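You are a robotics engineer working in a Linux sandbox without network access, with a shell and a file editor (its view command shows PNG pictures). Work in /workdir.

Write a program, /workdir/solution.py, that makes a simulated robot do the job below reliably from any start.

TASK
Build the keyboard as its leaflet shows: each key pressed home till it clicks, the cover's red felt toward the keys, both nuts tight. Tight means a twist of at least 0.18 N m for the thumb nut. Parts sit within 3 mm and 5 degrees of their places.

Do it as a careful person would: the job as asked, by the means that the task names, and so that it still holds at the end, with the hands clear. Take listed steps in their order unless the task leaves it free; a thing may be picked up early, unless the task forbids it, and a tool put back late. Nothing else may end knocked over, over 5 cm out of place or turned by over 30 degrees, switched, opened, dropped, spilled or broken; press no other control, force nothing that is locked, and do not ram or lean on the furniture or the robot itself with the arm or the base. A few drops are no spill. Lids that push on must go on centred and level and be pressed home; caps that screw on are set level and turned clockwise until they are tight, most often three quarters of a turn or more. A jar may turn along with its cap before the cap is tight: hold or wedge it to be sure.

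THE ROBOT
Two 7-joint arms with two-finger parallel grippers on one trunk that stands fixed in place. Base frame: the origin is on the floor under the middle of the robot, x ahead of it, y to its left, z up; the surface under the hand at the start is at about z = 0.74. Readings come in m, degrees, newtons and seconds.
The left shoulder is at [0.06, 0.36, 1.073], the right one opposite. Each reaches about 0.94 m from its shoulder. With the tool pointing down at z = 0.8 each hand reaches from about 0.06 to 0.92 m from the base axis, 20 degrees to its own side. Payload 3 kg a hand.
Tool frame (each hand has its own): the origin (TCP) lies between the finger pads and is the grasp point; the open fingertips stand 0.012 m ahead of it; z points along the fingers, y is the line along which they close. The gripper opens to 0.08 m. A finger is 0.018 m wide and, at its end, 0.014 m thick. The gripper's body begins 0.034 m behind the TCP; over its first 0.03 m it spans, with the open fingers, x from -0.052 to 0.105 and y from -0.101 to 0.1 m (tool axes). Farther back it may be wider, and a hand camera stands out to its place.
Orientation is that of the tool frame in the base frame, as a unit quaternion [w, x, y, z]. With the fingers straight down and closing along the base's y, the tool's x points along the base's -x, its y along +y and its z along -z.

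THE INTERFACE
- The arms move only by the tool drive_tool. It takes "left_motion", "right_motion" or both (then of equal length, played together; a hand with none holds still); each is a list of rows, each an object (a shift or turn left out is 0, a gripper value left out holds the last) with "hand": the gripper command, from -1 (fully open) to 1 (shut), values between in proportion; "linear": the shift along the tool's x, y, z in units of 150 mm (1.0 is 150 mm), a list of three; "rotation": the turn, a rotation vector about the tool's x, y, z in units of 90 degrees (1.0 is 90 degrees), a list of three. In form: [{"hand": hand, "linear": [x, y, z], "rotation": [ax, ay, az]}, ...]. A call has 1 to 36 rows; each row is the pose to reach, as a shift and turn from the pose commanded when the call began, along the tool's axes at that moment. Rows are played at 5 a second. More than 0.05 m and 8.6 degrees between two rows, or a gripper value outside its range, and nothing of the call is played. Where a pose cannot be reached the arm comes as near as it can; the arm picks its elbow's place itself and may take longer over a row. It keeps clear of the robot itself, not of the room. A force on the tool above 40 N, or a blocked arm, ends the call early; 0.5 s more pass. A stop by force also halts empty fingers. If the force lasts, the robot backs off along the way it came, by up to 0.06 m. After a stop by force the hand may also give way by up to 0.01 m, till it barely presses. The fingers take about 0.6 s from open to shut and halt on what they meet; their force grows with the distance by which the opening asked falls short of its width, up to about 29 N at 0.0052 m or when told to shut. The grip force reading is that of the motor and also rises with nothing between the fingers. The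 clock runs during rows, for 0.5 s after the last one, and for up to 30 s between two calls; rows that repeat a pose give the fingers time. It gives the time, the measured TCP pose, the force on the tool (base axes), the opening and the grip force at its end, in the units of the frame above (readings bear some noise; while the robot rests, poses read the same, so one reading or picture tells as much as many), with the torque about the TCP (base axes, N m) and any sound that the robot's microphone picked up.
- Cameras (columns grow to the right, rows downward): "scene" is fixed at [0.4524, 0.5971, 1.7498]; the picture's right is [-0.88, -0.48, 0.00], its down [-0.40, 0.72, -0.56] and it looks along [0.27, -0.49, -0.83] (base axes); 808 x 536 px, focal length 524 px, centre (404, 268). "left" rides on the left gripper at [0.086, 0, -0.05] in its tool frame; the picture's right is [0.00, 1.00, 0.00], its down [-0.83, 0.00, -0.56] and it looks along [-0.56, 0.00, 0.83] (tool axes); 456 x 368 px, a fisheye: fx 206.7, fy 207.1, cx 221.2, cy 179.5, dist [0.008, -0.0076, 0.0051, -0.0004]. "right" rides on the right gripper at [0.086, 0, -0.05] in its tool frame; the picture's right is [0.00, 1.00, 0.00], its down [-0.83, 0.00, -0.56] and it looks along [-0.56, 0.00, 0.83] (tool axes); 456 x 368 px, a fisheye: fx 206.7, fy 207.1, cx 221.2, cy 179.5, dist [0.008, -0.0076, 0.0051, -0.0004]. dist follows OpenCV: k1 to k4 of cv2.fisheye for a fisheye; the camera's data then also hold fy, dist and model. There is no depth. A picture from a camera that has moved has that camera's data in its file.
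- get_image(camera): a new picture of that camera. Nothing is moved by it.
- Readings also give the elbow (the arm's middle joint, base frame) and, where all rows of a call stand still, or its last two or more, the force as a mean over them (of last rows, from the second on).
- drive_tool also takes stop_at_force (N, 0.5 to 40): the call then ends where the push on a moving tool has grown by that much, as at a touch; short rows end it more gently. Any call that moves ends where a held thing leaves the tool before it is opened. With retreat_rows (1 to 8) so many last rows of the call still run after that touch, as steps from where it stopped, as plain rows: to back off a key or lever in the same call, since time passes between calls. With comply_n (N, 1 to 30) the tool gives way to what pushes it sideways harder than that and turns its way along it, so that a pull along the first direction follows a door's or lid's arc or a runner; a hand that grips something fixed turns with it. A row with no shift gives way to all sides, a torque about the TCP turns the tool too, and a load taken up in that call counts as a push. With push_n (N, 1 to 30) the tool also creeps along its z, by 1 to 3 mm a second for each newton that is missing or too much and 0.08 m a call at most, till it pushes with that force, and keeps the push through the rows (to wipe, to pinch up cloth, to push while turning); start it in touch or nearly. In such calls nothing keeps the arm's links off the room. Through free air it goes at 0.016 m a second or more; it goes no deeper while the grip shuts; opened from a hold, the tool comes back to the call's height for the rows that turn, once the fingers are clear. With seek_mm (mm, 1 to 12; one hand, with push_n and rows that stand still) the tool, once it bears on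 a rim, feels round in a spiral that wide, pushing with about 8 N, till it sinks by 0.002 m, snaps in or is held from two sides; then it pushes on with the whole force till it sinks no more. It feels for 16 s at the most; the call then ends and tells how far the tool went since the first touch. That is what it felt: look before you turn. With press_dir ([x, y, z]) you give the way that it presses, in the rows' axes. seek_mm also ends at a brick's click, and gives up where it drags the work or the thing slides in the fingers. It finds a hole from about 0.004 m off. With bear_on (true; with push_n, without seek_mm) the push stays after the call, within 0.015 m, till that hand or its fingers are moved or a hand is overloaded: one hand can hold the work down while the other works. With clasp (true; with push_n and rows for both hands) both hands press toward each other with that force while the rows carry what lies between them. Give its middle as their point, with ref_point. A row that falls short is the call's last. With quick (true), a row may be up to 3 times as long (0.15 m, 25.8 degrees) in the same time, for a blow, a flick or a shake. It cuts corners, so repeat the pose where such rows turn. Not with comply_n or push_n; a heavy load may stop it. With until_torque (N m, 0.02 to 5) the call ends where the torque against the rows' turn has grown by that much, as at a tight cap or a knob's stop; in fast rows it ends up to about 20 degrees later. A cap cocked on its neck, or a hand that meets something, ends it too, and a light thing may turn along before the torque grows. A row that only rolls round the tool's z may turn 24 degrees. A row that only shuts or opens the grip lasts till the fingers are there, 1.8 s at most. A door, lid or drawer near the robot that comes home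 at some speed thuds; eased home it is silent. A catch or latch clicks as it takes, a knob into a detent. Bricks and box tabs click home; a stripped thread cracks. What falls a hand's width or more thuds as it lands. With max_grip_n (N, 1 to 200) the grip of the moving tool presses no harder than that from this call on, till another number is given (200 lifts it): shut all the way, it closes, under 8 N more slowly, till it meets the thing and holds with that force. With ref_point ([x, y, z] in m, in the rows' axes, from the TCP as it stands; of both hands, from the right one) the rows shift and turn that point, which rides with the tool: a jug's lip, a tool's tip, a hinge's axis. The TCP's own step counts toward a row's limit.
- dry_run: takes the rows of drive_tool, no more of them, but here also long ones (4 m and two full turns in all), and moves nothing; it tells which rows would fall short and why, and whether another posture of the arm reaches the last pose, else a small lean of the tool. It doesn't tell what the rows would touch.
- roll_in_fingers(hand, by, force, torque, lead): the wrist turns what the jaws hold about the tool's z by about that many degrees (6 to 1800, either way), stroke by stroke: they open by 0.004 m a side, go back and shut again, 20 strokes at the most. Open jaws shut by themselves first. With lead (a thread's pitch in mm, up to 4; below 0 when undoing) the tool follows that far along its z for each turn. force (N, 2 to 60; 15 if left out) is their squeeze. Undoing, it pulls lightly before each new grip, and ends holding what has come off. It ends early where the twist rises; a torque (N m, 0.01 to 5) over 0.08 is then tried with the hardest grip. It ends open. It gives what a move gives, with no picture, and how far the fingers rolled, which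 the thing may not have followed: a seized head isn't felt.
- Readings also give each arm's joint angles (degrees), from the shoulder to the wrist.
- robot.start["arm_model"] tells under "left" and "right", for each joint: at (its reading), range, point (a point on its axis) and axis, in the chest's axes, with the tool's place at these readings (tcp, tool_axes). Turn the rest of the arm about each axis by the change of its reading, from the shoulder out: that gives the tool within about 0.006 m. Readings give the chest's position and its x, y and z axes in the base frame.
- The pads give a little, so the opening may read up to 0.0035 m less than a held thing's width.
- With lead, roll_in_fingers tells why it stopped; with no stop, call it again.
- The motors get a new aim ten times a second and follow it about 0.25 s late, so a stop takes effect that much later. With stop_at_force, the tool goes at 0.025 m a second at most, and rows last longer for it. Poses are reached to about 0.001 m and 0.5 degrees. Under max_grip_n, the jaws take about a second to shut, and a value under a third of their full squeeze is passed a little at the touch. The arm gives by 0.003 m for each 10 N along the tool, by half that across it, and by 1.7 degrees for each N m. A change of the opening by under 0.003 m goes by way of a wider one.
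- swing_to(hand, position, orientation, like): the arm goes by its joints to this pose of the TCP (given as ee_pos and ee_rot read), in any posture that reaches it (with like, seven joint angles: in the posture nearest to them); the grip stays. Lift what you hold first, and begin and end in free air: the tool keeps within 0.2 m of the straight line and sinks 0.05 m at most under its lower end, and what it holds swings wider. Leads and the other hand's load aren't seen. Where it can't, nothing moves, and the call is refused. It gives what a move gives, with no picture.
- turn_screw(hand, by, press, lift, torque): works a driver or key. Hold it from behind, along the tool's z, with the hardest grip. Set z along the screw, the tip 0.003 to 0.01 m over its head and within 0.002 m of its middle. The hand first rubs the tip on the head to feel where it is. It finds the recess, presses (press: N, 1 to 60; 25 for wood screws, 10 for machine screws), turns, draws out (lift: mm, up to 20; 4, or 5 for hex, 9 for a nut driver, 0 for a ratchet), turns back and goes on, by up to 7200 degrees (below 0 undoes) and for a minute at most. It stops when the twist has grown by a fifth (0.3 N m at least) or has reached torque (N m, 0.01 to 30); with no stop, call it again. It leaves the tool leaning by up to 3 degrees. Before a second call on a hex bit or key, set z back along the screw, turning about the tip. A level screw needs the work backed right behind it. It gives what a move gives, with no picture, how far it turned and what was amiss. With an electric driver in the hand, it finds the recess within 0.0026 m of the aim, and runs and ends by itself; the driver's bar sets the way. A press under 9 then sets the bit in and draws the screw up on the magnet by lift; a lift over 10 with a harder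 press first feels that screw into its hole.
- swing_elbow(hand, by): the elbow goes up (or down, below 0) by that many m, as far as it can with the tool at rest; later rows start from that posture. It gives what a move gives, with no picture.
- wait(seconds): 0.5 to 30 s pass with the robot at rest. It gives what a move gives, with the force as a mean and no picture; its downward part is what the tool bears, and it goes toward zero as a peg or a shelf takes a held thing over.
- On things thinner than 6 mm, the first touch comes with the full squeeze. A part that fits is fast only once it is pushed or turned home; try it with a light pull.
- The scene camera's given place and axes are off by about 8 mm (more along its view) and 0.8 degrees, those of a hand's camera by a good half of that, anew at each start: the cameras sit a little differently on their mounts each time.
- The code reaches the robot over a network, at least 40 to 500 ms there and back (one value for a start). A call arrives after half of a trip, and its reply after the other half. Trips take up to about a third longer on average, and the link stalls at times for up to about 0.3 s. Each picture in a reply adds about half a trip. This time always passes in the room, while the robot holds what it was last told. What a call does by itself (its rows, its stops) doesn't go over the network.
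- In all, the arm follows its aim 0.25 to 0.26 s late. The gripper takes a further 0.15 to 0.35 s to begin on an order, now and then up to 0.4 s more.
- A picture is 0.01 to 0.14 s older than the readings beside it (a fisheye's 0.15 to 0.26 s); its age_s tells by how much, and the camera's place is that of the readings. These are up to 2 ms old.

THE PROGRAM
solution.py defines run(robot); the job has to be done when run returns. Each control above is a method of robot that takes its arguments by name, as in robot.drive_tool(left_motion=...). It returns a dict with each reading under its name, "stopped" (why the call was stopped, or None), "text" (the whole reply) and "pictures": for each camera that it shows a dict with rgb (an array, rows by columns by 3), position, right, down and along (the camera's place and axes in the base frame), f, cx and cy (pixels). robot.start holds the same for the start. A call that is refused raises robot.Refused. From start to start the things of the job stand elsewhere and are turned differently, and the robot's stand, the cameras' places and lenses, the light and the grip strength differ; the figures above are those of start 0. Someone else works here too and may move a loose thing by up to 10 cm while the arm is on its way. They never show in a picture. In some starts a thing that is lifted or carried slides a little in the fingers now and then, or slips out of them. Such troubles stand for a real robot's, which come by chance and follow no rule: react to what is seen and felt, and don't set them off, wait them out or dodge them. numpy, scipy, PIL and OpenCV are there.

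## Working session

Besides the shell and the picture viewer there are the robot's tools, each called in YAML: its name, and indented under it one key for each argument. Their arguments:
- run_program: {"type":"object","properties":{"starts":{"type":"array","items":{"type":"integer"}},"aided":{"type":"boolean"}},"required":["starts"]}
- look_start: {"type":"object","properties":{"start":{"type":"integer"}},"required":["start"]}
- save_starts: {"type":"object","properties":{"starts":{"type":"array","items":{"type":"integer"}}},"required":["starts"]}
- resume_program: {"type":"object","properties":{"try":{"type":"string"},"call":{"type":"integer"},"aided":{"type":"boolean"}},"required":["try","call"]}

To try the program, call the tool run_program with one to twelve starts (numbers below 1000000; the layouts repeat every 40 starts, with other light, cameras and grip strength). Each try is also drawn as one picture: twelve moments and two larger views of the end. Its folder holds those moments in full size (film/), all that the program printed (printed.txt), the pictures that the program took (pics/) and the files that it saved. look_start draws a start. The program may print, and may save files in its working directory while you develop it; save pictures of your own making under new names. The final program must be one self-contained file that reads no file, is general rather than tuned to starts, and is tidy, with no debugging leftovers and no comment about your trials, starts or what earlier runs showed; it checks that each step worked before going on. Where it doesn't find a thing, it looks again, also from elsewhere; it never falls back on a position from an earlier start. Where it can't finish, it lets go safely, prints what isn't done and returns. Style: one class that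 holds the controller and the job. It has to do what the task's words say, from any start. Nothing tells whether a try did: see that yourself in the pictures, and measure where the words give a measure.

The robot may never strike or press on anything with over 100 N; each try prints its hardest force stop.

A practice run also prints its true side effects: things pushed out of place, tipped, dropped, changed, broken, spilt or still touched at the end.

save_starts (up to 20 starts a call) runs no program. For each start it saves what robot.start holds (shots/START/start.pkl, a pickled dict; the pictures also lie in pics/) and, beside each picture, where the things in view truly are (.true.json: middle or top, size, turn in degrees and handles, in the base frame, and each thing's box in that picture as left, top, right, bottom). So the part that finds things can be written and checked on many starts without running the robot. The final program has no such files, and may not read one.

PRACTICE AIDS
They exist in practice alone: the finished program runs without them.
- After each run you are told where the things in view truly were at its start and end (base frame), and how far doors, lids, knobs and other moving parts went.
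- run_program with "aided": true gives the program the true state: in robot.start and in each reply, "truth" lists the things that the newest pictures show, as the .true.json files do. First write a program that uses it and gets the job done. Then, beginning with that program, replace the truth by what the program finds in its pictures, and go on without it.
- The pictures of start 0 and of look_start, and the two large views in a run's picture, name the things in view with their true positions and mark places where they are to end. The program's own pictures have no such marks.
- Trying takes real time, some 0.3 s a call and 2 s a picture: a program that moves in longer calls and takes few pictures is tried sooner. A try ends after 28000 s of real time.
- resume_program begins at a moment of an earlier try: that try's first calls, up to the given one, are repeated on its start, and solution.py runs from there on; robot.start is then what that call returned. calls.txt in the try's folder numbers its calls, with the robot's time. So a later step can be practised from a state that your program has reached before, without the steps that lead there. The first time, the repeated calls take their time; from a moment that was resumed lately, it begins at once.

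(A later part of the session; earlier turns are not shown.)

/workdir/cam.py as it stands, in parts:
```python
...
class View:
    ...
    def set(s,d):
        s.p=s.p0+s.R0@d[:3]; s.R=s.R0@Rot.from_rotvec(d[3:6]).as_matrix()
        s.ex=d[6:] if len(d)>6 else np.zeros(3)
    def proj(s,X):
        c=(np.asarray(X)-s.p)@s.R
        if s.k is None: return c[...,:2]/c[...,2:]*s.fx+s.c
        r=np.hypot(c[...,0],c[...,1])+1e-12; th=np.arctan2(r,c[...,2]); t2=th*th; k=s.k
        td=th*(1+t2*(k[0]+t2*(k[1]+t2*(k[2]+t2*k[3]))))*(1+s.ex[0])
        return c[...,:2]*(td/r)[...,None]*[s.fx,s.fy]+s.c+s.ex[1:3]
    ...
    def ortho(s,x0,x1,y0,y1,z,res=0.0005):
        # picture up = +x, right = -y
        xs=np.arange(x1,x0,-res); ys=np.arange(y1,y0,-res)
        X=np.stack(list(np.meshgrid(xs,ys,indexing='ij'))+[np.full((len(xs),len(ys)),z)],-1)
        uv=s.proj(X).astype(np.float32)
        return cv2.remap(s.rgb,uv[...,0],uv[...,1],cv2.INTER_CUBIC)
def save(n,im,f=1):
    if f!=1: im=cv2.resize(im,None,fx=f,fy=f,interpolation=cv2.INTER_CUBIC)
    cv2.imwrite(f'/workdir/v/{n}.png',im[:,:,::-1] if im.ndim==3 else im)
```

run_program:
  starts: [0]
  aided: true

```text
start 0: the program ran to its end; ended at 213 s after 161 calls; force stops 0; side effects: none; picture: runs/004_start0/film.png
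truly, at the start (base frame, m): hinge cover middle [0.688, -0.485, 0.751], turned -163.0 degrees; white piano key middle [0.801, 0.379, 0.756], turned 44.0 degrees; white piano key middle [0.624, 0.381, 0.749], turned 126.0 degrees; white piano key middle [0.645, 0.295, 0.761], turned -87.0 degrees; white piano key middle [0.793, 0.128, 0.761], turned -99.0 degrees; white piano key middle [0.52, 0.212, 0.756], turned 47.0 degrees; white piano key middle [0.8, 0.234, 0.761], turned -72.0 degrees; white piano key middle [0.855, -0.054, 0.761], turned -170.0 degrees; white piano key middle [0.661, 0.164, 0.761], turned 174.0 degrees; black piano key middle [0.785, -0.382, 0.767], turned -130.0 degrees; black piano key middle [0.583, -0.075, 0.767], turned -176.0 degrees; black piano key middle [0.727, -0.261, 0.767], turned -85.0 degrees; black piano key middle [0.581, -0.202, 0.767], turned -27.0 degrees; black piano key middle [0.858, -0.436, 0.767], turned 27.0 degrees; thumb nut middle [0.88, -0.188, 0.758], turned -55.0 degrees; thumb nut middle [0.584, -0.384, 0.758], turned -10.0 degrees
truly, at the end (base frame, m): hinge cover middle [0.688, -0.485, 0.751], turned -163.0 degrees; white piano key middle [0.801, 0.379, 0.756], turned 44.0 degrees; white piano key middle [0.624, 0.381, 0.749], turned 126.0 degrees; white piano key middle [0.641, 0.296, 0.761], turned -87.0 degrees; white piano key middle [0.793, 0.128, 0.761], turned -99.0 degrees; white piano key middle [0.8, 0.234, 0.761], turned -72.0 degrees; white piano key middle [0.855, -0.054, 0.761], turned -170.0 degrees; black piano key middle [0.785, -0.382, 0.767], turned -130.0 degrees; black piano key middle [0.583, -0.075, 0.767], turned -176.0 degrees; black piano key middle [0.727, -0.261,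 0.767], turned -85.0 degrees; black piano key middle [0.581, -0.202, 0.767], turned -27.0 degrees; black piano key middle [0.858, -0.436, 0.767], turned 27.0 degrees; thumb nut middle [0.88, -0.188, 0.758], turned -55.0 degrees; thumb nut middle [0.584, -0.384, 0.758], turned -10.0 degrees; grey work board middle [0.72, -0.05, 0.746], turned -90.0 degrees; keyboard case middle [0.724, -0.05, 0.779], turned -90.0 degrees
  0.9 ] err [-0.4 -1.9  0.2] [-0.11 -0.23 -0.11] None 149.1 []
    [0.7595, -0.0619, 0.9003] [0.002, 0.001, 1.0, -0.001] [-0.5, -0.3, -0.7] 150.2
move right [ 0.72 -0.03  0.85] err [1.4 1.5 0. ] [-0.03  0.16  0.11] None 153.0 []
    [0.7216, -0.0285, 0.8503] [-0.001, 0.572, 0.82, -0.001] [-0.3, -0.7, -0.2] 154.2
move right [ 0.72 -0.13  0.85] err [ 0.7 -0.7  1.2] [ 0.16 -0.03  0.05] None 158.9 []
    [0.7206, -0.1305, 0.8511] [0.001, -0.573, 0.82, 0.001] [-0.1, -0.2, 0.7] 160.0
move right [ 0.68 -0.06  0.85] err [ 0.   0.2 -1.2] [-0.33 -0.24  0.23] None 162.8 []
    [0.6801, -0.0597, 0.8489] [0.002, 0.94, -0.341, 0.003] [-0.4, 0.6, 1.1] 163.9
move right [ 0.66 -0.06  0.84] err [-0.6  0.   1. ] [ 0.47  0.04 -0.01] None 168.5 []
    [0.6595, -0.0602, 0.841] [0.215, 0.0, 0.977, 0.004] [0.6, 0.0, 0.3] 169.7
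move right [ 0.7  -0.08  0.85] err [-0.3 -0.1  0. ] [-0.11  0.15  0.02] None 171.9 []
    [0.6999, -0.08, 0.85] [-0.175, 0.001, 0.985, -0.001] [-0.3, -0.4, -0.5] 173.0
move right [ 0.75  -0.261  0.83 ] err [ 0.2 -0.8  1. ] [-0.11 -0.23  0.11] None 175.0 []
    [0.7498, -0.2609, 0.8311] [0.002, -0.001, 1.0, -0.001] [0.0, -0.3, 0.2] 176.1
move right [ 0.727 -0.24   0.81 ] err [-0.1 -0.1 -0.4] [-0.08  0.08 -0.08] None 179.5 []
    [0.7269, -0.2399, 0.8095] [-0.001, -0.707, 0.708, 0.0] [0.0, 0.7, 0.4] 180.6
move right [ 0.727 -0.29   0.81 ] err [ 1.1 -0.1 -0.3] [ 0.16  0.   -0.16] None 186.2 []
    [0.7281, -0.2903, 0.8096] [0.0, 0.707, 0.707, 0.0] [-0.2, 0.0, 0.7] 187.3
move right [ 0.7  -0.47  0.83] err [-0.1  1.2 -0.4] [0.11 0.11 0.11] None 190.7 []
    [0.6998, -0.4688, 0.8296] [-0.001, -0.001, 1.0, 0.001] [0.4, -0.5, -0.2] 191.8
move right [ 0.69 -0.46  0.82] err [-0.3 -1.4  0.6] [-0.16  0.   -0.32] None 195.4 []
    [0.6898, -0.4615, 0.8206] [-0.001, -0.705, 0.71, -0.001] [-0.3, 0.0, 0.0] 196.5
move right [ 0.69 -0.51  0.82] err [ 0.4  1.3 -0.4] [0.16 0.   0.16] None 202.1 []
    [0.6904, -0.5087, 0.8196] [-0.002, 0.705, 0.709, 0.001] [-0.3, -0.2, -0.1] 203.2
move right [ 0.6   -0.384  0.79 ] err [-0.8 -1.4  0.6] [-0.34 -0.34  0.23] None 206.6 []
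    [0.5992, -0.3855, 0.7905] [0.003, -0.001, 1.0, -0.002] [1.0, -1.0, 0.0] 207.8
move right [ 0.55  -0.384  0.775] err [ 1.2 -0.5  1.1] [0.   0.34 0.  ] None 209.2 []
    [0.5513, -0.3845, 0.776] [-0.003, -0.001, 1.0, 0.0] [-0.6, 0.5, -0.5] 210.3
move right [ 0.52  -0.384  0.775] err [ 0.2  1.  -0.2] [ 0.23 -0.23 -0.34] None 211.5 []
    [0.5201, -0.3828, 0.7747] [0.001, 0.003, 1.0, 0.002] [0.3, 0.0, 0.4] 212.6
```

```bash
cd /workdir; head -32 runs/004_start0/printed.txt; grep -A8 -B8 grip runs/004_start0/printed.txt | head -50; python3 -c "
from cam import *
S=pickle.load(open('runs/004_start0/shots.pkl','rb'))
print([(i,s[4]) for i,s in enumerate(S)])
print([t for t in S[0][3] if 'piano' not in t['name']])
ims=[s[2]['rgb'] for s in S]
def sheet(n,idx,f=1.5,c=2): save(n,np.vstack([np.hstack([ims[j] for j in idx[i:i+c]]) for i in range(0,len(idx),c)]),f)
sheet('a',[21,22,23,25,26,27,28,12],1.5)
sheet('b',[37,38,39,40,41,43,44,45],1.5)
"
```

```text
move right [ 0.45 -0.45  1.05] err [-0.1 -1.9  0.5] [0.11 0.   0.  ] None 1.6 []
    [0.45, -0.4515, 1.0505] [0.0, 0.0, 1.0, 0.0] [0.3, -0.5, 0.2] 2.7
    [0.45, -0.4515, 1.0505] [0.0, 0.0, 1.0, 0.0] [0.4, 0.1, -0.1] 3.9
    [0.45, -0.4515, 1.0505] [0.0, 0.0, 1.0, 0.0] [1.3, 0.4, 0.3] 5.0
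    [0.45, -0.4515, 1.0505] [0.0, 0.0, 1.0, 0.0] [0.2, -0.9, -0.8] 6.1
move left [ 0.74 -0.03  0.84] err [-2.9 -0.7 -0.1] [0.   0.   0.11] None 8.9 []
    [0.7372, -0.0309, 0.84] [0.0, 0.0, 1.0, 0.0] [0.3, -0.1, -0.4] 10.0
    [0.7372, -0.0309, 0.84] [0.0, 0.0, 1.0, 0.0] [-0.2, -1.0, 0.2] 11.1
move left [ 0.74 -0.1   0.84] err [-1.1 24.  -0.9] [0. 0. 0.] None 12.7 []
    [0.7391, -0.0761, 0.8395] [0.001, 0.0, 1.0, 0.0] [-0.6, 0.5, 0.0] 13.8
    [0.7391, -0.0761, 0.8396] [0.001, 0.0, 1.0, 0.0] [-0.5, -0.1, -1.0] 15.0
move left [ 0.76 -0.06  0.9 ] err [-14.8  -8.9 -40.5] [-0.11 -0.34  0.  ] None 16.0 []
    [0.7454, -0.069, 0.8601] [0.003, -0.001, 1.0, -0.001] [-0.4, -0.8, 0.1] 17.1
    [0.7454, -0.069, 0.8601] [0.003, -0.001, 1.0, -0.001] [0.3, -0.7, -0.2] 18.2
move left [ 0.72 -0.03  0.85] err [0.8 0.4 0.6] [ 0.06  0.32 -0.04] None 21.0 []
    [0.7209, -0.0296, 0.8505] [-0.002, -0.573, 0.82, 0.002] [0.1, -0.3, 0.3] 22.1
    [0.7209, -0.0296, 0.8506] [-0.002, -0.573, 0.82, 0.002] [0.3, 0.3, -0.1] 23.3
move left [ 0.72 -0.13  0.85] err [-2.2 21.1 -0.9] [-0.13 -0.19 27.08] None 27.0 []
    [0.7179, -0.1089, 0.8493] [0.002, 0.364, 0.931, 0.0] [0.2, -0.7, -0.2] 28.2
    [0.7179, -0.1089, 0.8493] [0.002, 0.364, 0.931, 0.0] [-0.8, 0.7, -0.2] 29.3
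move left [ 0.68 -0.06  0.85] err [ 0.6 -0.1  1. ] [ 0.04 -0.11 -0.23] None 32.9 []
    [0.6805, -0.0603, 0.8508] [0.0, 0.94, 0.341, 0.001] [-0.8, -0.5, -0.5] 34.0
    [0.6805, -0.0603, 0.8509] [0.0, 0.94, 0.341, 0.001] [-0.7, -0.8, 0.1] 35.1
move left [ 0.66 -0.06  0.84] err [-0.2  0.8  0.6] [-0.14  0.04  0.09] None 39.7 []
    [0.6598, -0.0591, 0.8406] [0.216, -0.001, 0.976, -0.001] [0.3, 0.1, -0.3] 40.8
    [0.6599, -0.0591, 0.8406] [0.216, -0.001, 0.976, -0.001] [-0.1, -0.5, -0.7] 42.0
move left [ 0.7  -0.08  0.85] err [-8.8  3.5 -2.4] [ 0.13 -7.6   0.09] None 44.3 []
    [0.6914, -0.0767, 0.8478] [-0.107, -0.001, 0.994, 0.001] [0.0, 0.1, 0.5] 45.5
    [0.6914, -0.0767, 0.8479] [-0.107, -0.001, 0.994, 0.001] [-0.2, -0.5, 0.2] 46.6
move left [ 0.62 -0.05  0.8 ] err [-1.1 -0.5  0.6] [-0.23  0.23  0.  ] None 48.5 []
    [0.6191, -0.0505, 0.8006] [-0.002, 0.0, 1.0, -0.001] [-0.2, 0.2, 0.2] 49.6
    [0.6191, -0.0505, 0.8006] [-0.002, 0.0, 1.0, -0.001] [-0.4, 1.1, 0.3] 50.8
move left [0.55 0.21 0.83] err [-2.5  1.3 -1.5] [-0.11 -0.11  0.23] None 92.9 []
    [0.5476, 0.2115, 0.8285] [0.001, -0.001, 1.0, -0.001] [0.3, -0.6, 0.2] 94.0
move left [0.645 0.295 0.85 ] err [2.3 0.1 1.4] [ 0.35 -0.11 -0.02] None 95.7 []
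    [0.6471, 0.2949, 0.8515] [0.001, -0.026, 1.0, 0.003] [0.4, 0.0, 1.0] 96.8
move left [0.645 0.295 0.8  ] err [-1.4 -0.5 -0.5] [-0.01  0.34 -0.02] None 98.5 []
    [0.6436, 0.2945, 0.7995] [-0.003, -0.026, 1.0, 0.0] [0.1, -0.1, 0.0] 99.7
move left [0.645 0.295 0.772] err [ 0.4 -0.3 -1.1] [-0.33 -0.35 -0.14] None 101.8 []
    [0.6454, 0.2947, 0.771] [0.003, -0.025, 1.0, -0.003] [-0.1, -0.3, 0.6] 102.9
grip 0.0156 29.1 104.7
    [0.6454, 0.2947, 0.771] [0.004, -0.025, 1.0, -0.003] [1.1, -0.3, -0.4] 105.8
move left [0.645 0.295 0.9  ] err [-0.8 -0.2  1.2] [ 0.1   0.46 -0.02] None 107.4 []
    [0.6439, 0.2953, 0.9011] [-0.003, -0.026, 1.0, 0.001] [-0.1, 0.3, -0.1] 108.5
move left [0.5  0.05 1.  ] err [ 0.1 -2.6 -0.8] [0.11 0.   0.09] None 110.9 []
move left [0.5 0.  1. ] err [ 1.8  0.7 -1.4] [-0.09 -0.16  0.13] None 113.9 []
    [0.5017, 0.0006, 0.9985] [-0.016, -0.019, 0.766, -0.643] [0.3, -0.3, -0.9] 115.0
move right [ 0.5  -0.25  1.  ] err [0.9 0.1 0.5] [-0.16 -0.14 -0.21] None 117.6 []
    [0.5008, -0.2498, 1.0005] [0.002, 0.001, 0.867, 0.499] [-0.2, -0.7, -0.7] 118.7
move right [ 0.53 -0.12  1.  ] err [-2.2  1.  -3. ] [0.21 0.27 0.21] None 120.3 []
    [0.5279, -0.1193, 0.9971] [-0.002, 0.001, 0.792, 0.61] [0.6, 0.7, 0.0] 121.4
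move right [ 0.56 -0.08  1.02] err [ 0.  -1.5  1.3] [0.05 0.18 0.14] None 122.8 []
    [0.5599, -0.0815, 1.0213] [-0.002, 0.0, 0.792, 0.61] [-0.2, 0.1, -1.0] 124.0
move right [ 0.5 -0.3  1. ] err [0.9 2.5 2.2] [-0.23 -0.23 -0.11] None 127.0 []
move left [0.645 0.295 0.9  ] err [0.5 2.  1.6] [-0.11 -0.12 -0.02] None 130.0 []
move left [0.645 0.295 0.772] err [-2.7 -2.  -0.2] [ 0.23  0.12 -0.02] stopped in row 4 (left hand): the force on the tool changed by as much as was asked; the commanded pose now lies on the row's line, as far along as the tool got 136.2 []
grip 0.0798 0.0 138.2
move left [0.55 0.35 1.  ] err [ 2.4  0.5 -0.3] [-0.11 -0.   -0.02] None 141.0 []
move right [ 0.74 -0.03  0.84] err [-3.4  0.9 -2.1] [-0.23 -0.11 -0.11] None 143.8 []
    [0.7367, -0.0294, 0.8379] [0.002, 0.001, 1.0, -0.001] [-0.3, 1.0, 0.4] 144.9
move right [ 0.74 -0.1   0.84] err [ 1.2 -0.1  0.9] [0.23 0.23 0.  ] None 146.4 []
    [0.7413, -0.1003, 0.8406] [-0.002, 0.0, 1.0, 0.002] [0.9, 0.3, -0.1] 147.6
move right [ 0.76 -0.06  0.9 ] err [-0.4 -1.9  0.2] [-0.11 -0.23 -0.11] None 149.1 []
    [0.7595, -0.0619, 0.9003] [0.002, 0.001, 1.0, -0.001] [-0.5, -0.3, -0.7] 150.2
move right [ 0.72 -0.03  0.85] err [1.4 1.5 0. ] [-0.03  0.16  0.11] None 153.0 []
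[(0, 'base'), (1, 'base'), (2, 'base'), (3, 'base'), (4, 'base'), (5, 'base'), (6, 'base'), (7, 'base'), (8, 'base'), (9, 'base'), (10, 'leaflet'), (11, 'leaflet'), (12, 'leaflet'), (13, 'keys'), (14, 'keys'), (15, 'keys'), (16, 'keys'), (17, 'keys'), (18, 'keys'), (19, 'keys'), (20, 'keys'), (21, 'pre'), (22, 'pre'), (23, 'held'), (24, 'held'), (25, 'held'), (26, 'under'), (27, 'under'), (28, 'under'), (29, 'base'), (30, 'base'), (31, 'base'), (32, 'base'), (33, 'base'), (34, 'base'), (35, 'base'), (36, 'base'), (37, 'parts'), (38, 'parts'), (39, 'parts'), (40, 'parts'), (41, 'parts'), (42, 'parts'), (43, 'parts'), (44, 'parts'), (45, 'parts')]
[{'name': 'hinge cover', 'centre': [0.688, -0.485, 0.751], 'size': [0.191, 0.048, 0.01], 'yaw': -163.0, 'tilt': 7, 'foot_top_z': [0.74, 0.763]}, {'name': 'thumb nut', 'centre': [0.88, -0.188, 0.758], 'size': [0.026, 0.026, 0.013], 'yaw': -55.0, 'tilt': 0, 'foot_top_z': [0.752, 0.765]}, {'name': 'thumb nut', 'centre': [0.584, -0.384, 0.758], 'size': [0.026, 0.026, 0.013], 'yaw': -10.0, 'tilt': 0, 'foot_top_z': [0.752, 0.765]}]
```

View /workdir/v/a.png

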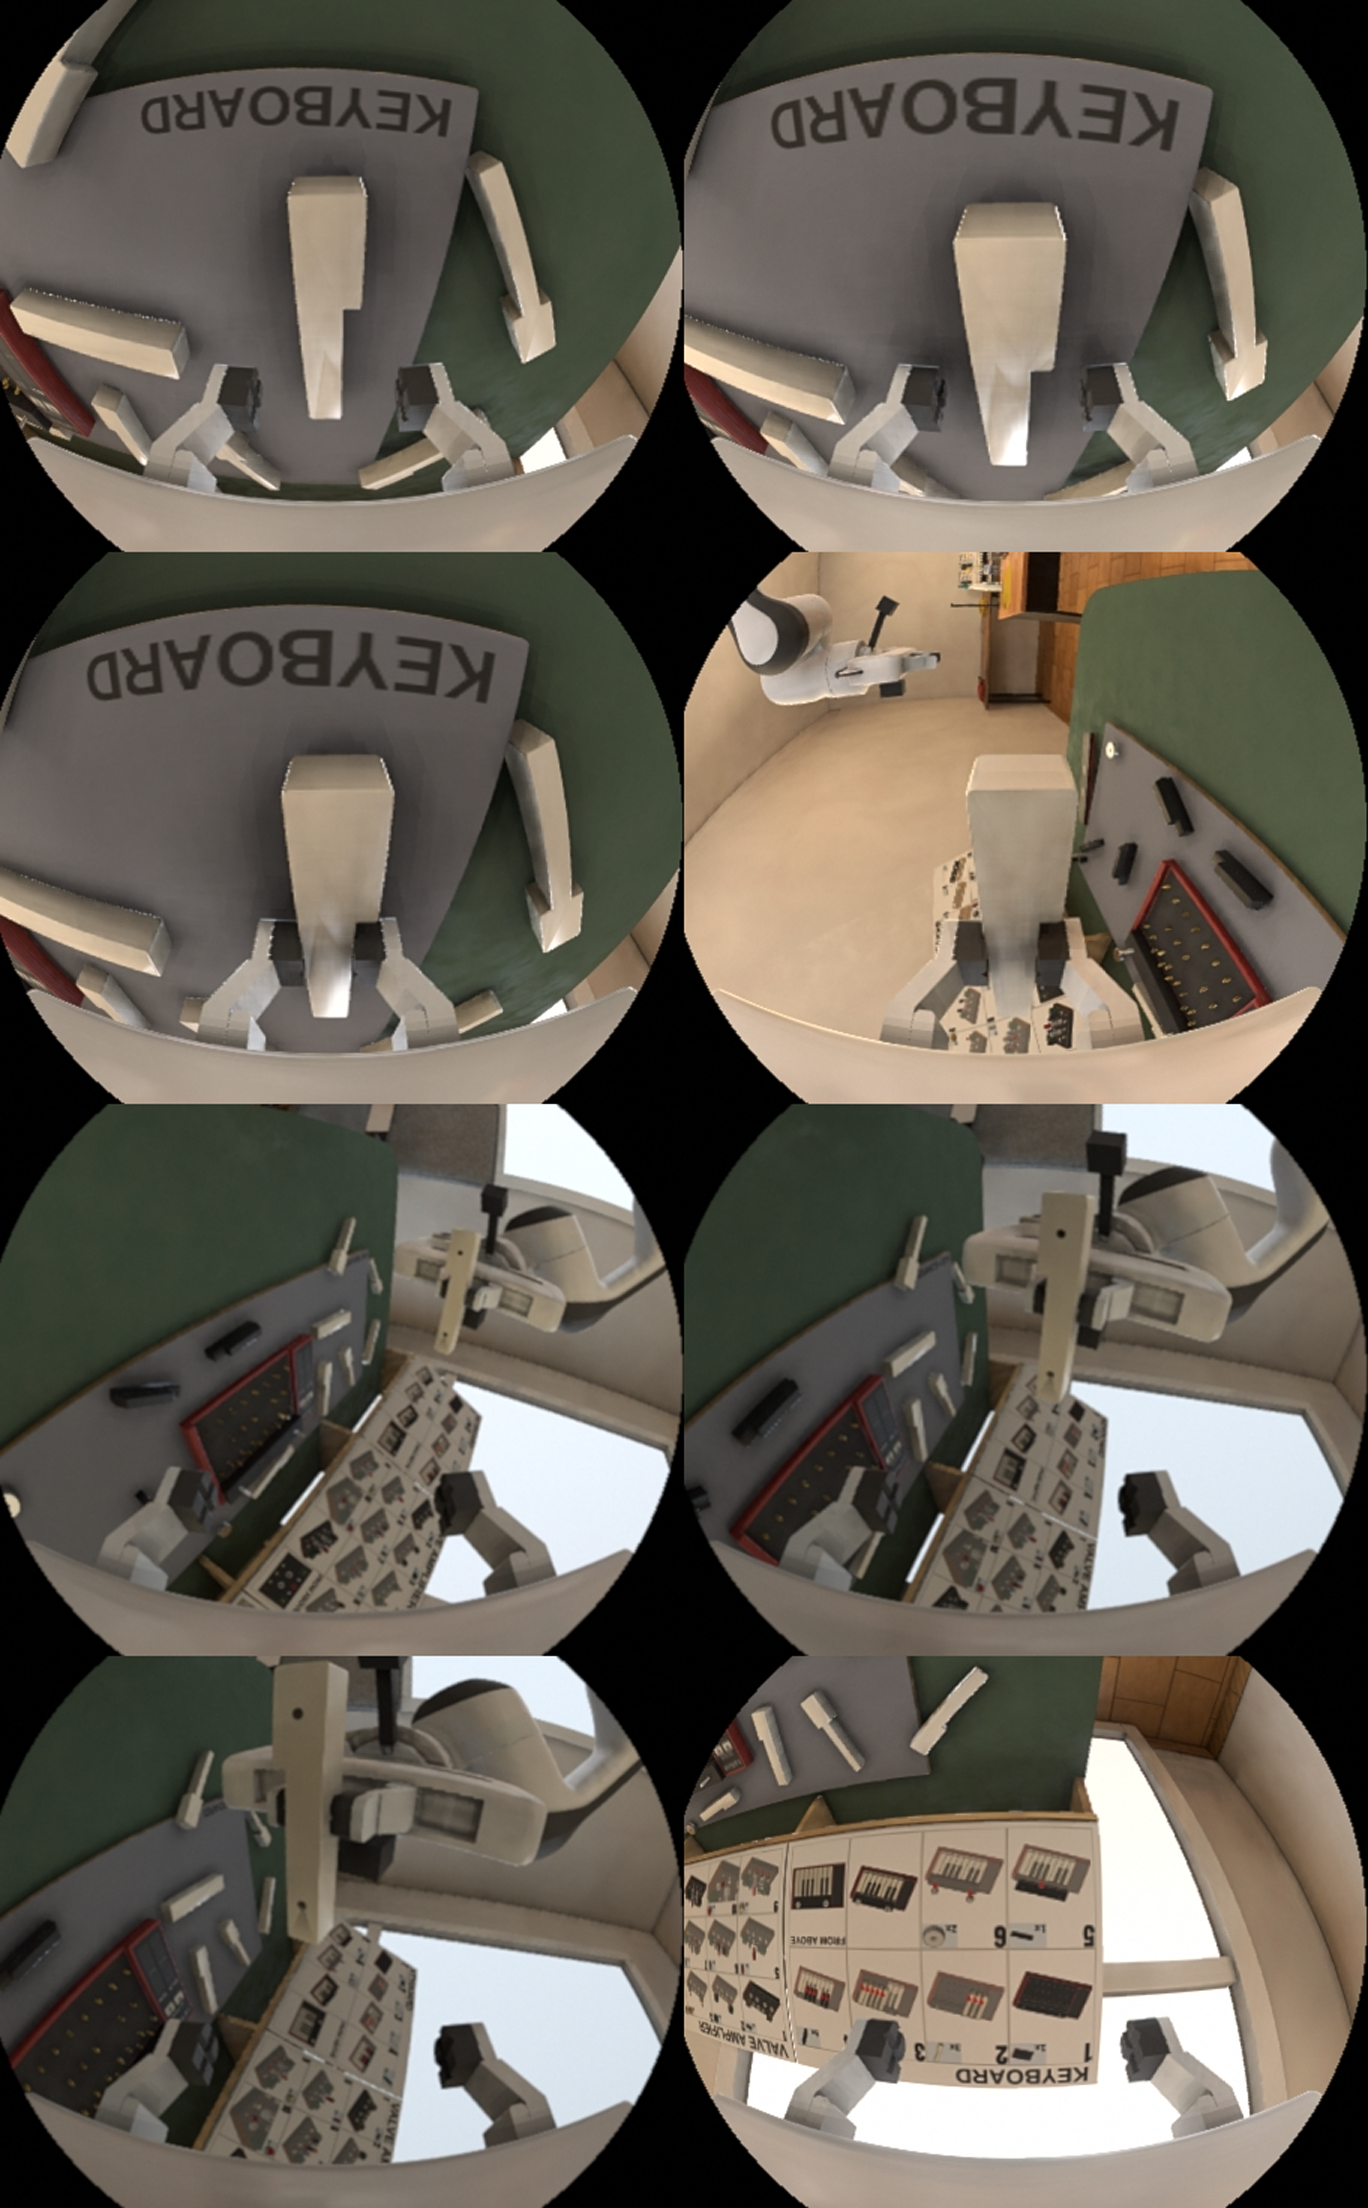

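View /workdir/v/b.png

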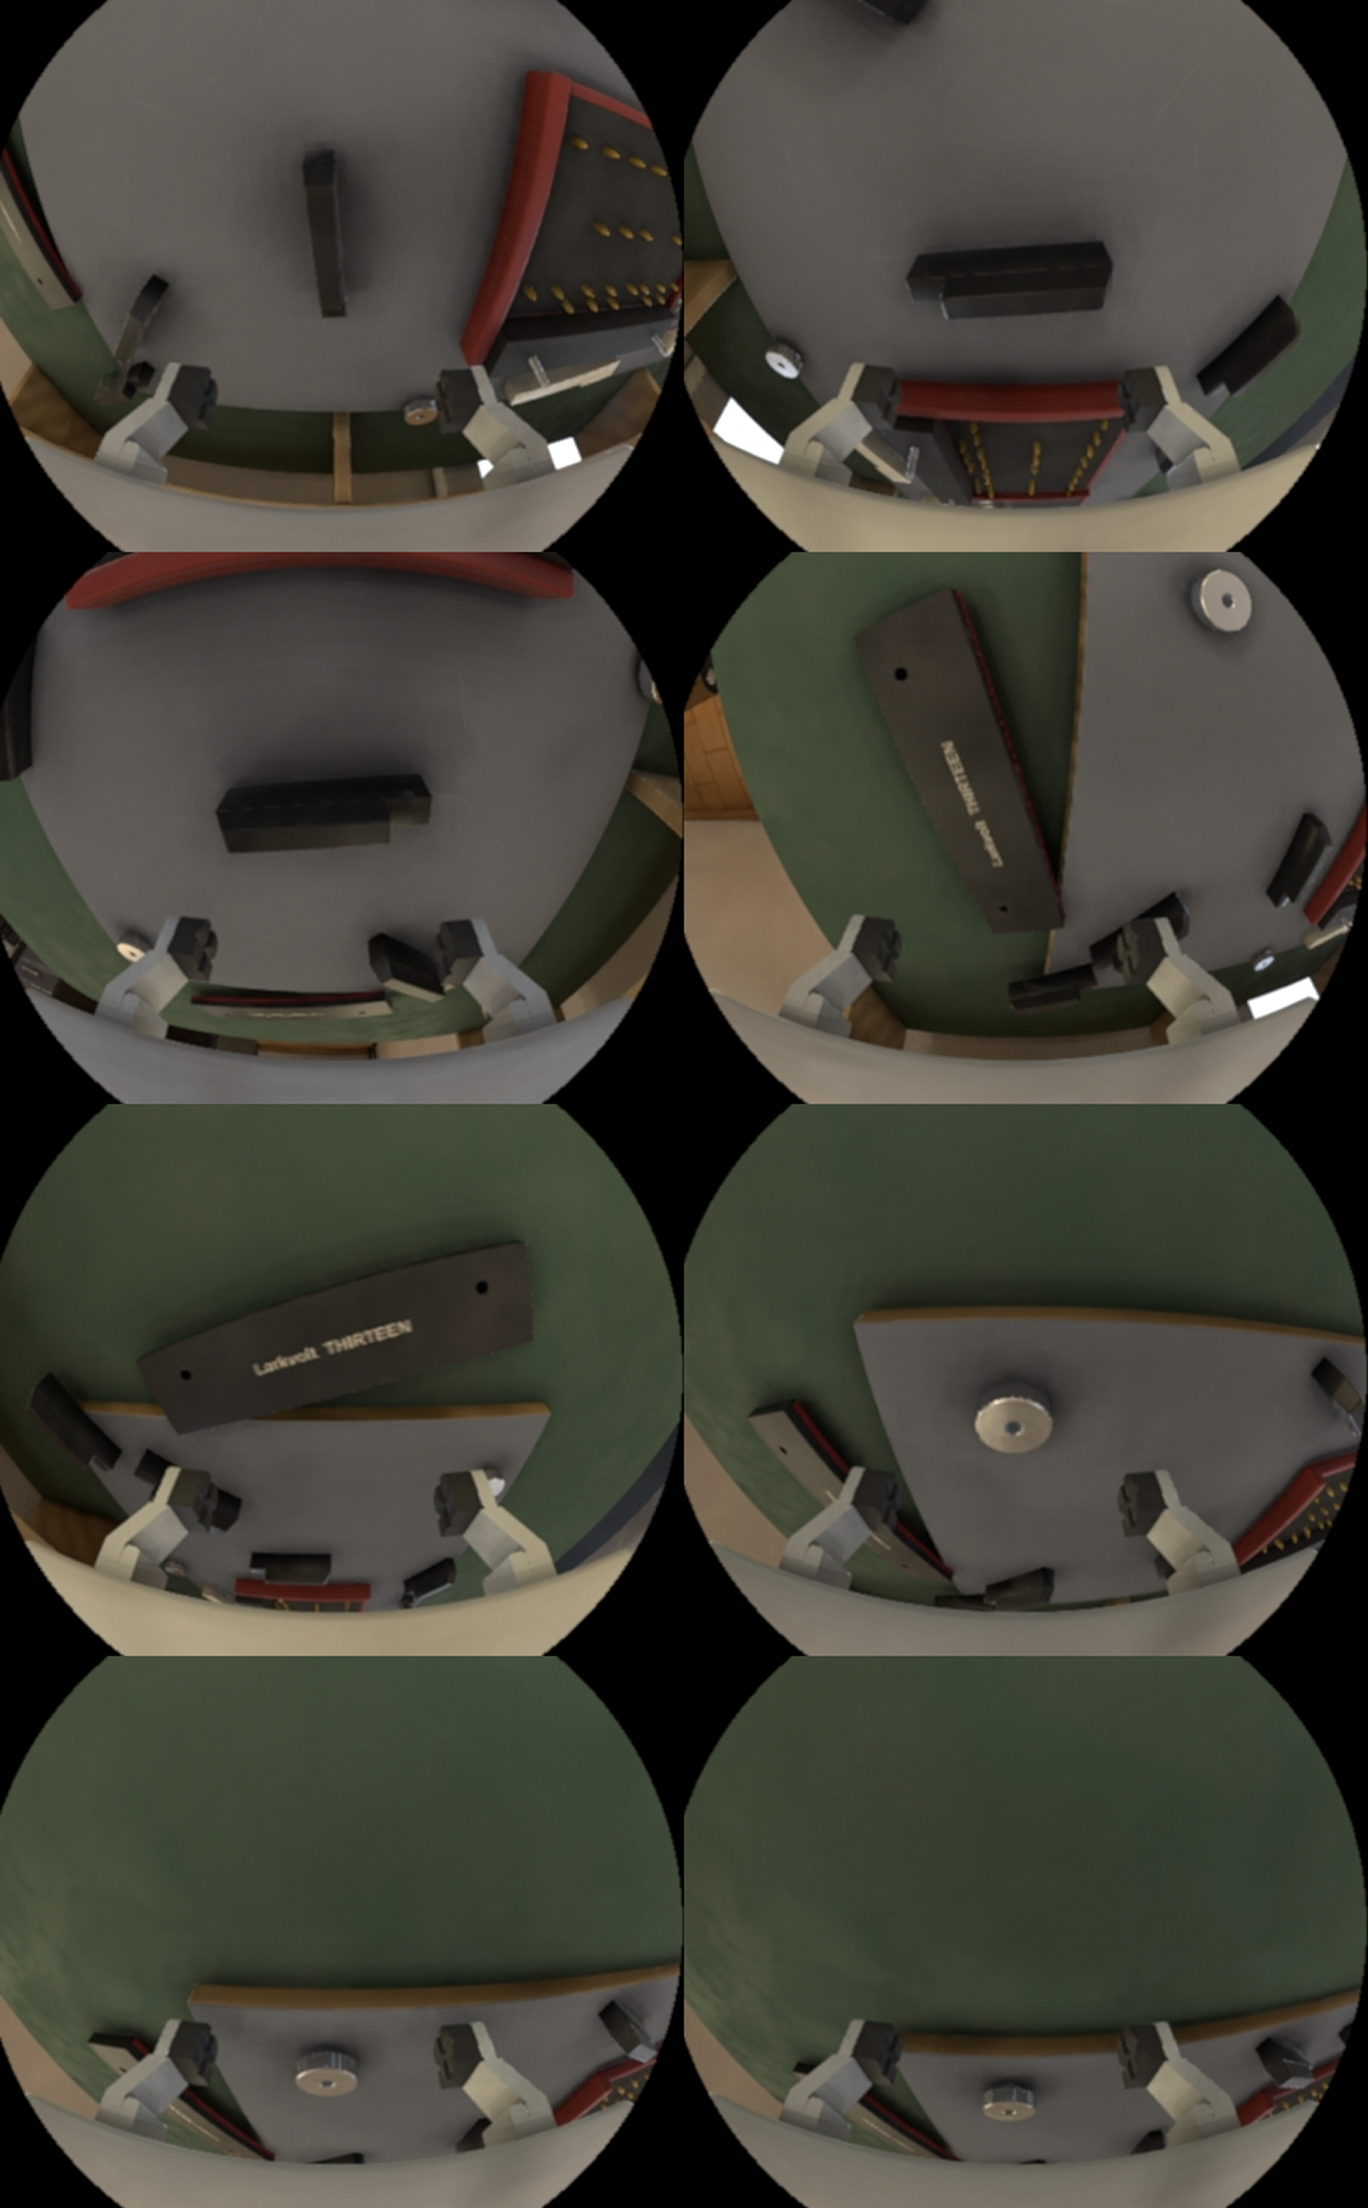

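```bash
cd /workdir; cat > ba1.py <<'E'
from cam import *
from scipy.optimize import least_squares
from scipy import ndimage as ni
S=pickle.load(open('runs/004_start0/shots.pkl','rb'))
for s in S:
    for t in s[3]:
        if t['name'] in('keyboard case','grey work board'): print(t)
B=[s for s in S if s[4]=='base']
v=View(B[0][2])
o=v.ortho(0.63,0.82,-0.19,0.09,0.765,0.00025)
v2=View(B[11][2])
save('a',np.vstack([o,v2.ortho(0.63,0.82,-0.19,0.09,0.765,0.00025)]))
save('b',B[8][2]['rgb'][120:300,100:380],5)
E
python3 ba1.py | sort | uniq -c
```

```text
(no output)
```

View /workdir/v/a.png

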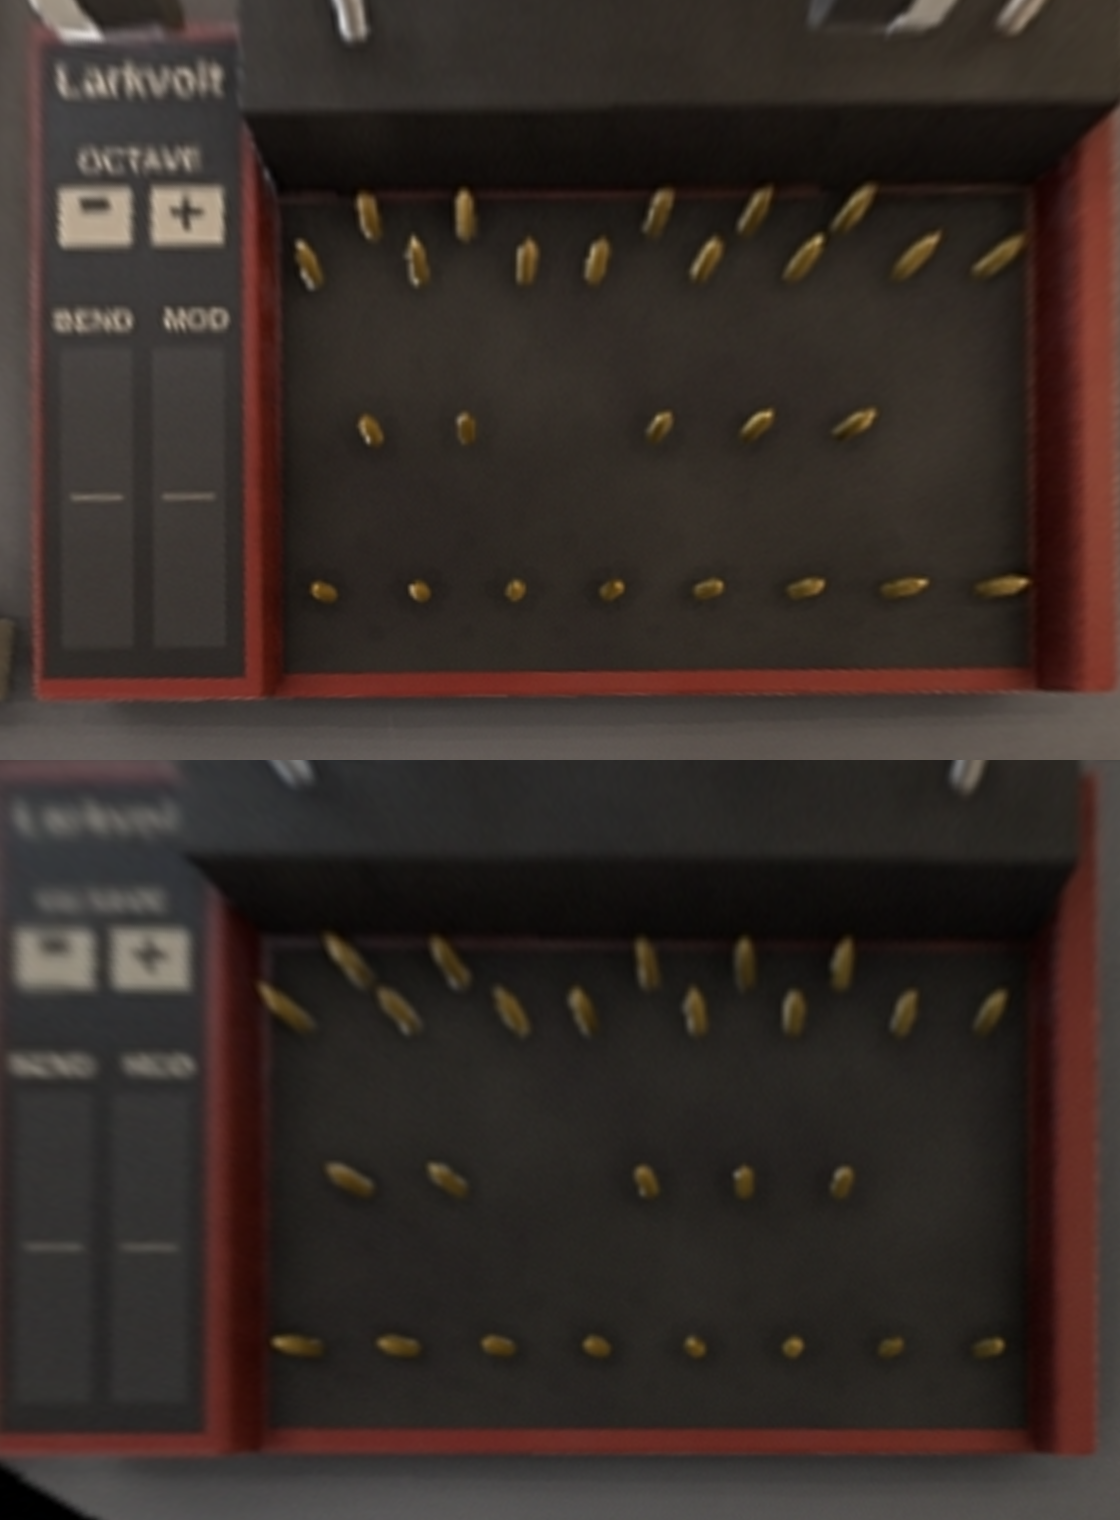

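View /workdir/v/b.png

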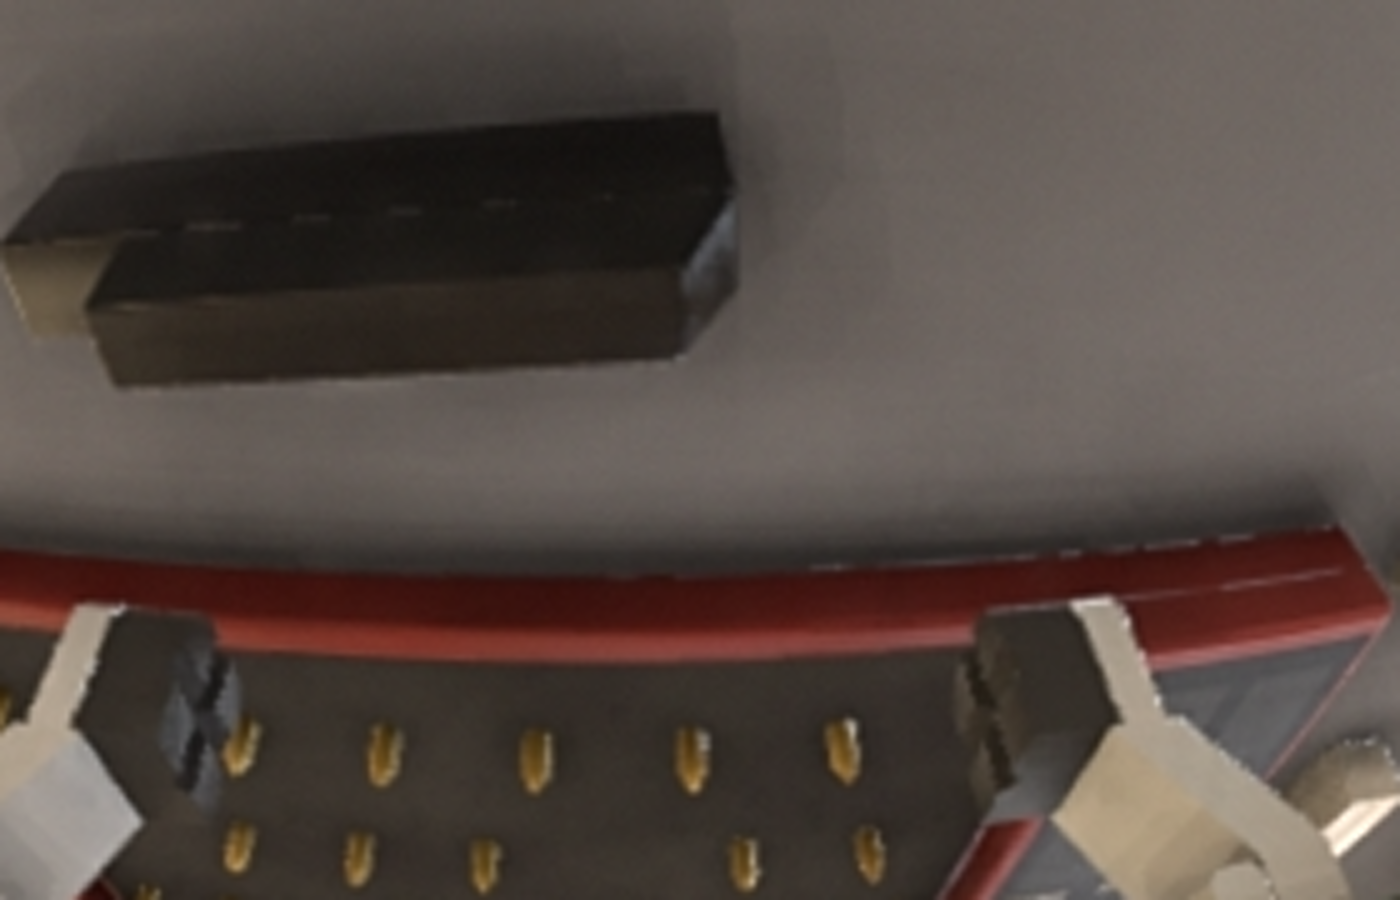

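```bash
cd /workdir; cat > ba1.py <<'E'
from cam import *
from scipy.optimize import least_squares
from scipy import ndimage as ni
S=pickle.load(open('runs/004_start0/shots.pkl','rb'))
B=[(s[0],View(s[2])) for s in S if s[4]=='base']
def px(u,v): return [0.82-v*.00025,0.09-u*.00025,0.765]
P=np.array([px(u,589) for u in (322,419,515,611,708,806,905,1002)]+[px(u,260) for u in (308,417,526,597,707,803,917,1000)]+[px(u,427) for u in (370,466,659,757,855)]+[px(u,212) for u in (368,465,659,756,855)])
def blobs(rgb):
    f=cv2.GaussianBlur(rgb.astype(np.float32),(0,0),0.6)
    y=np.minimum(f[...,0],f[...,1]*1.25)-f[...,2]*1.25
    y=np.where(f[...,1]>0.55*f[...,0],y,0)
    lab,n=ni.label(y>14)
    out=[]
    for i,sl in enumerate(ni.find_objects(lab)):
        m=lab[sl]==i+1
        if 4<=m.sum()<150:
            yy,xx=np.nonzero(m); out.append([xx.mean()+sl[1].start,yy.mean()+sl[0].start])
    return np.array(out)
BL=[blobs(v.rgb) for h,v in B]
d={'left':np.zeros(9),'right':np.zeros(9)}
for it,thr in enumerate([6,5,3,2,2]):
    obs=[]
    for (h,v),b in zip(B,BL):
        v.set(d[h]); uv=v.proj(P)
        if it==0:
            D=b[None]-uv[:,None]; c=D.reshape(-1,2); c=c[np.linalg.norm(c,axis=1)<14]
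            sc=[(np.linalg.norm(D-x,axis=2).min(1)<3).sum() for x in c]; uv=uv+c[np.argmax(sc)]
        D=np.linalg.norm(b[None]-uv[:,None],axis=2); j=D.argmin(1); ok=D.min(1)<thr
        obs.append((np.nonzero(ok)[0],b[j[ok]]))
    def res(x):
        r=[];Q=x[18:].reshape(-1,3)
        for (h,v),(i,uv) in zip(B,obs):
            v.set(x[:9] if h=='left' else x[9:18]); r.append((v.proj(Q[i])-uv).ravel())
        w=1e4 if it<4 else 0
        return np.concatenate(r+[x[6:9]*w,x[15:18]*w])
    x=np.concatenate([d['left'],d['right'],P.ravel()])
    o=least_squares(res,x,loss='soft_l1',f_scale=.5,x_scale='jac'); x=o.x
    d={'left':x[:9],'right':x[9:18]};P=x[18:].reshape(-1,3)
    print(it,[len(i) for i,_ in obs],np.std(o.fun))
    for h in d: print(h,np.round(d[h][:3]*1000,2),np.round(np.degrees(d[h][3:6]),3),d[h][6:])
    if it==3: pickle.dump((d,P),open('cal0.pkl','wb')); print(np.round((P-[0.724,-0.05,0.752])*1000,2))
for (h,v),(i,uv) in zip(B,obs):
    v.set(d[h]); print(h,np.round((v.proj(P[i])-uv).mean(0),2),np.round((v.proj(P[i])-uv).std(0),2))
E
python3 ba1.py
```

```text
0 [24, 26, 26, 25, 26, 26, 26, 23, 23, 23, 26, 26, 26, 25, 22, 26, 26, 23] 0.5637444667985008
left [ 2.28 -0.74 -2.52] [0.028 0.108 0.251] [1.09077463e-06 3.52104428e-09 3.29229670e-09]
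right [ 2.51 -3.15 -0.54] [-0.147 -0.203 -0.401] [ 7.86137017e-07 -2.41968562e-09  2.16127731e-09]
1 [24, 26, 26, 25, 26, 26, 26, 23, 24, 23, 26, 26, 26, 25, 24, 26, 25, 23] 0.5572794143290105
left [ 2.29 -0.75 -2.53] [0.018 0.107 0.251] [8.91416606e-07 4.21585604e-09 3.09339135e-09]
right [ 2.49 -3.12 -0.55] [-0.139 -0.192 -0.399] [ 9.47352248e-07 -2.06827828e-09  2.15211829e-09]
2 [24, 26, 26, 25, 26, 26, 26, 23, 22, 23, 26, 26, 26, 25, 24, 26, 24, 23] 0.509067437037037
left [ 2.29 -0.77 -2.52] [0.018 0.107 0.251] [9.10160157e-07 4.27283195e-09 3.07123459e-09]
right [ 2.52 -3.14 -0.54] [-0.146 -0.202 -0.401] [ 8.97411425e-07 -2.10619540e-09  2.14622726e-09]
3 [24, 26, 26, 25, 26, 26, 26, 23, 22, 23, 26, 26, 26, 25, 24, 16, 24, 23] 0.46314998599064505
left [ 2.07 -0.73 -2.56] [0.031 0.138 0.264] [8.82899621e-07 4.40494977e-09 3.23432825e-09]
right [ 1.89 -3.11 -0.5 ] [-0.134 -0.053 -0.415] [ 1.37720684e-07 -1.54090344e-09  2.94525907e-09]
[[ -54.4    60.67   18.01]
 [ -54.23   37.17   17.84]
 [ -54.18   13.72   17.89]
 [ -54.04   -9.77   17.92]
 [ -54.    -33.26   17.88]
 [ -53.92  -56.54   18.4 ]
 [ -53.77  -80.05   18.19]
 [ -53.6  -103.43   18.35]
 [  25.28   63.75   18.49]
 [  25.51   37.14   18.41]
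 [  25.46   10.67   18.32]
 [  25.64   -6.47   18.37]
 [  25.77  -33.18   18.2 ]
 [  25.85  -56.63   18.09]
 [  25.98  -82.88   18.29]
 [  26.21 -103.34   18.44]
 [ -14.9    48.96   18.06]
 [ -14.91   25.42   18.13]
 [ -14.76  -21.43   18.1 ]
 [ -14.6   -44.88   18.03]
 [ -14.48  -68.33   18.27]
 [  36.69   48.98   18.6 ]
 [  37.17   25.71   18.34]
 [  37.01  -21.3    18.53]
 [  37.35  -44.86   18.23]
 [  37.46  -68.28   18.22]]
4 [24, 26, 26, 25, 26, 26, 26, 23, 22, 23, 26, 26, 26, 25, 24, 6, 24, 23] 0.3956794819023872
left [ 2.16 -0.58 -3.26] [-0.417  0.463  0.246] [0.00379191 1.3430575  1.75221659]
right [ 1.54 -2.82 -0.87] [-0.634 -0.209 -0.455] [ 1.87657201e-03 -8.43031568e-01  2.14398066e+00]
left [-0.15 -0.12] [0.16 0.18]
left [ 0.19 -0.03] [0.19 0.18]
left [ 0.07 -0.12] [0.19 0.14]
left [-0.21  0.1 ] [0.17 0.21]
left [0.05 0.01] [0.18 0.18]
left [-0.43 -0.3 ] [0.2  0.18]
left [0.3  0.21] [0.2  0.19]
left [0.02 0.11] [0.18 0.31]
left [-0.08 -0.02] [0.13 0.2 ]
left [0.22 0.2 ] [0.24 0.33]
right [-0.17 -0.36] [0.29 0.23]
right [-0.02  0.3 ] [0.27 0.26]
right [-0.04  0.1 ] [0.28 0.25]
right [0.13 1.09] [0.19 0.38]
right [ 0.59 -0.31] [0.22 0.19]
right [ 1.73 -0.21] [0.31 0.32]
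right [-0.27 -0.23] [0.25 0.23]
right [-0.32 -0.04] [0.24 0.43]
```

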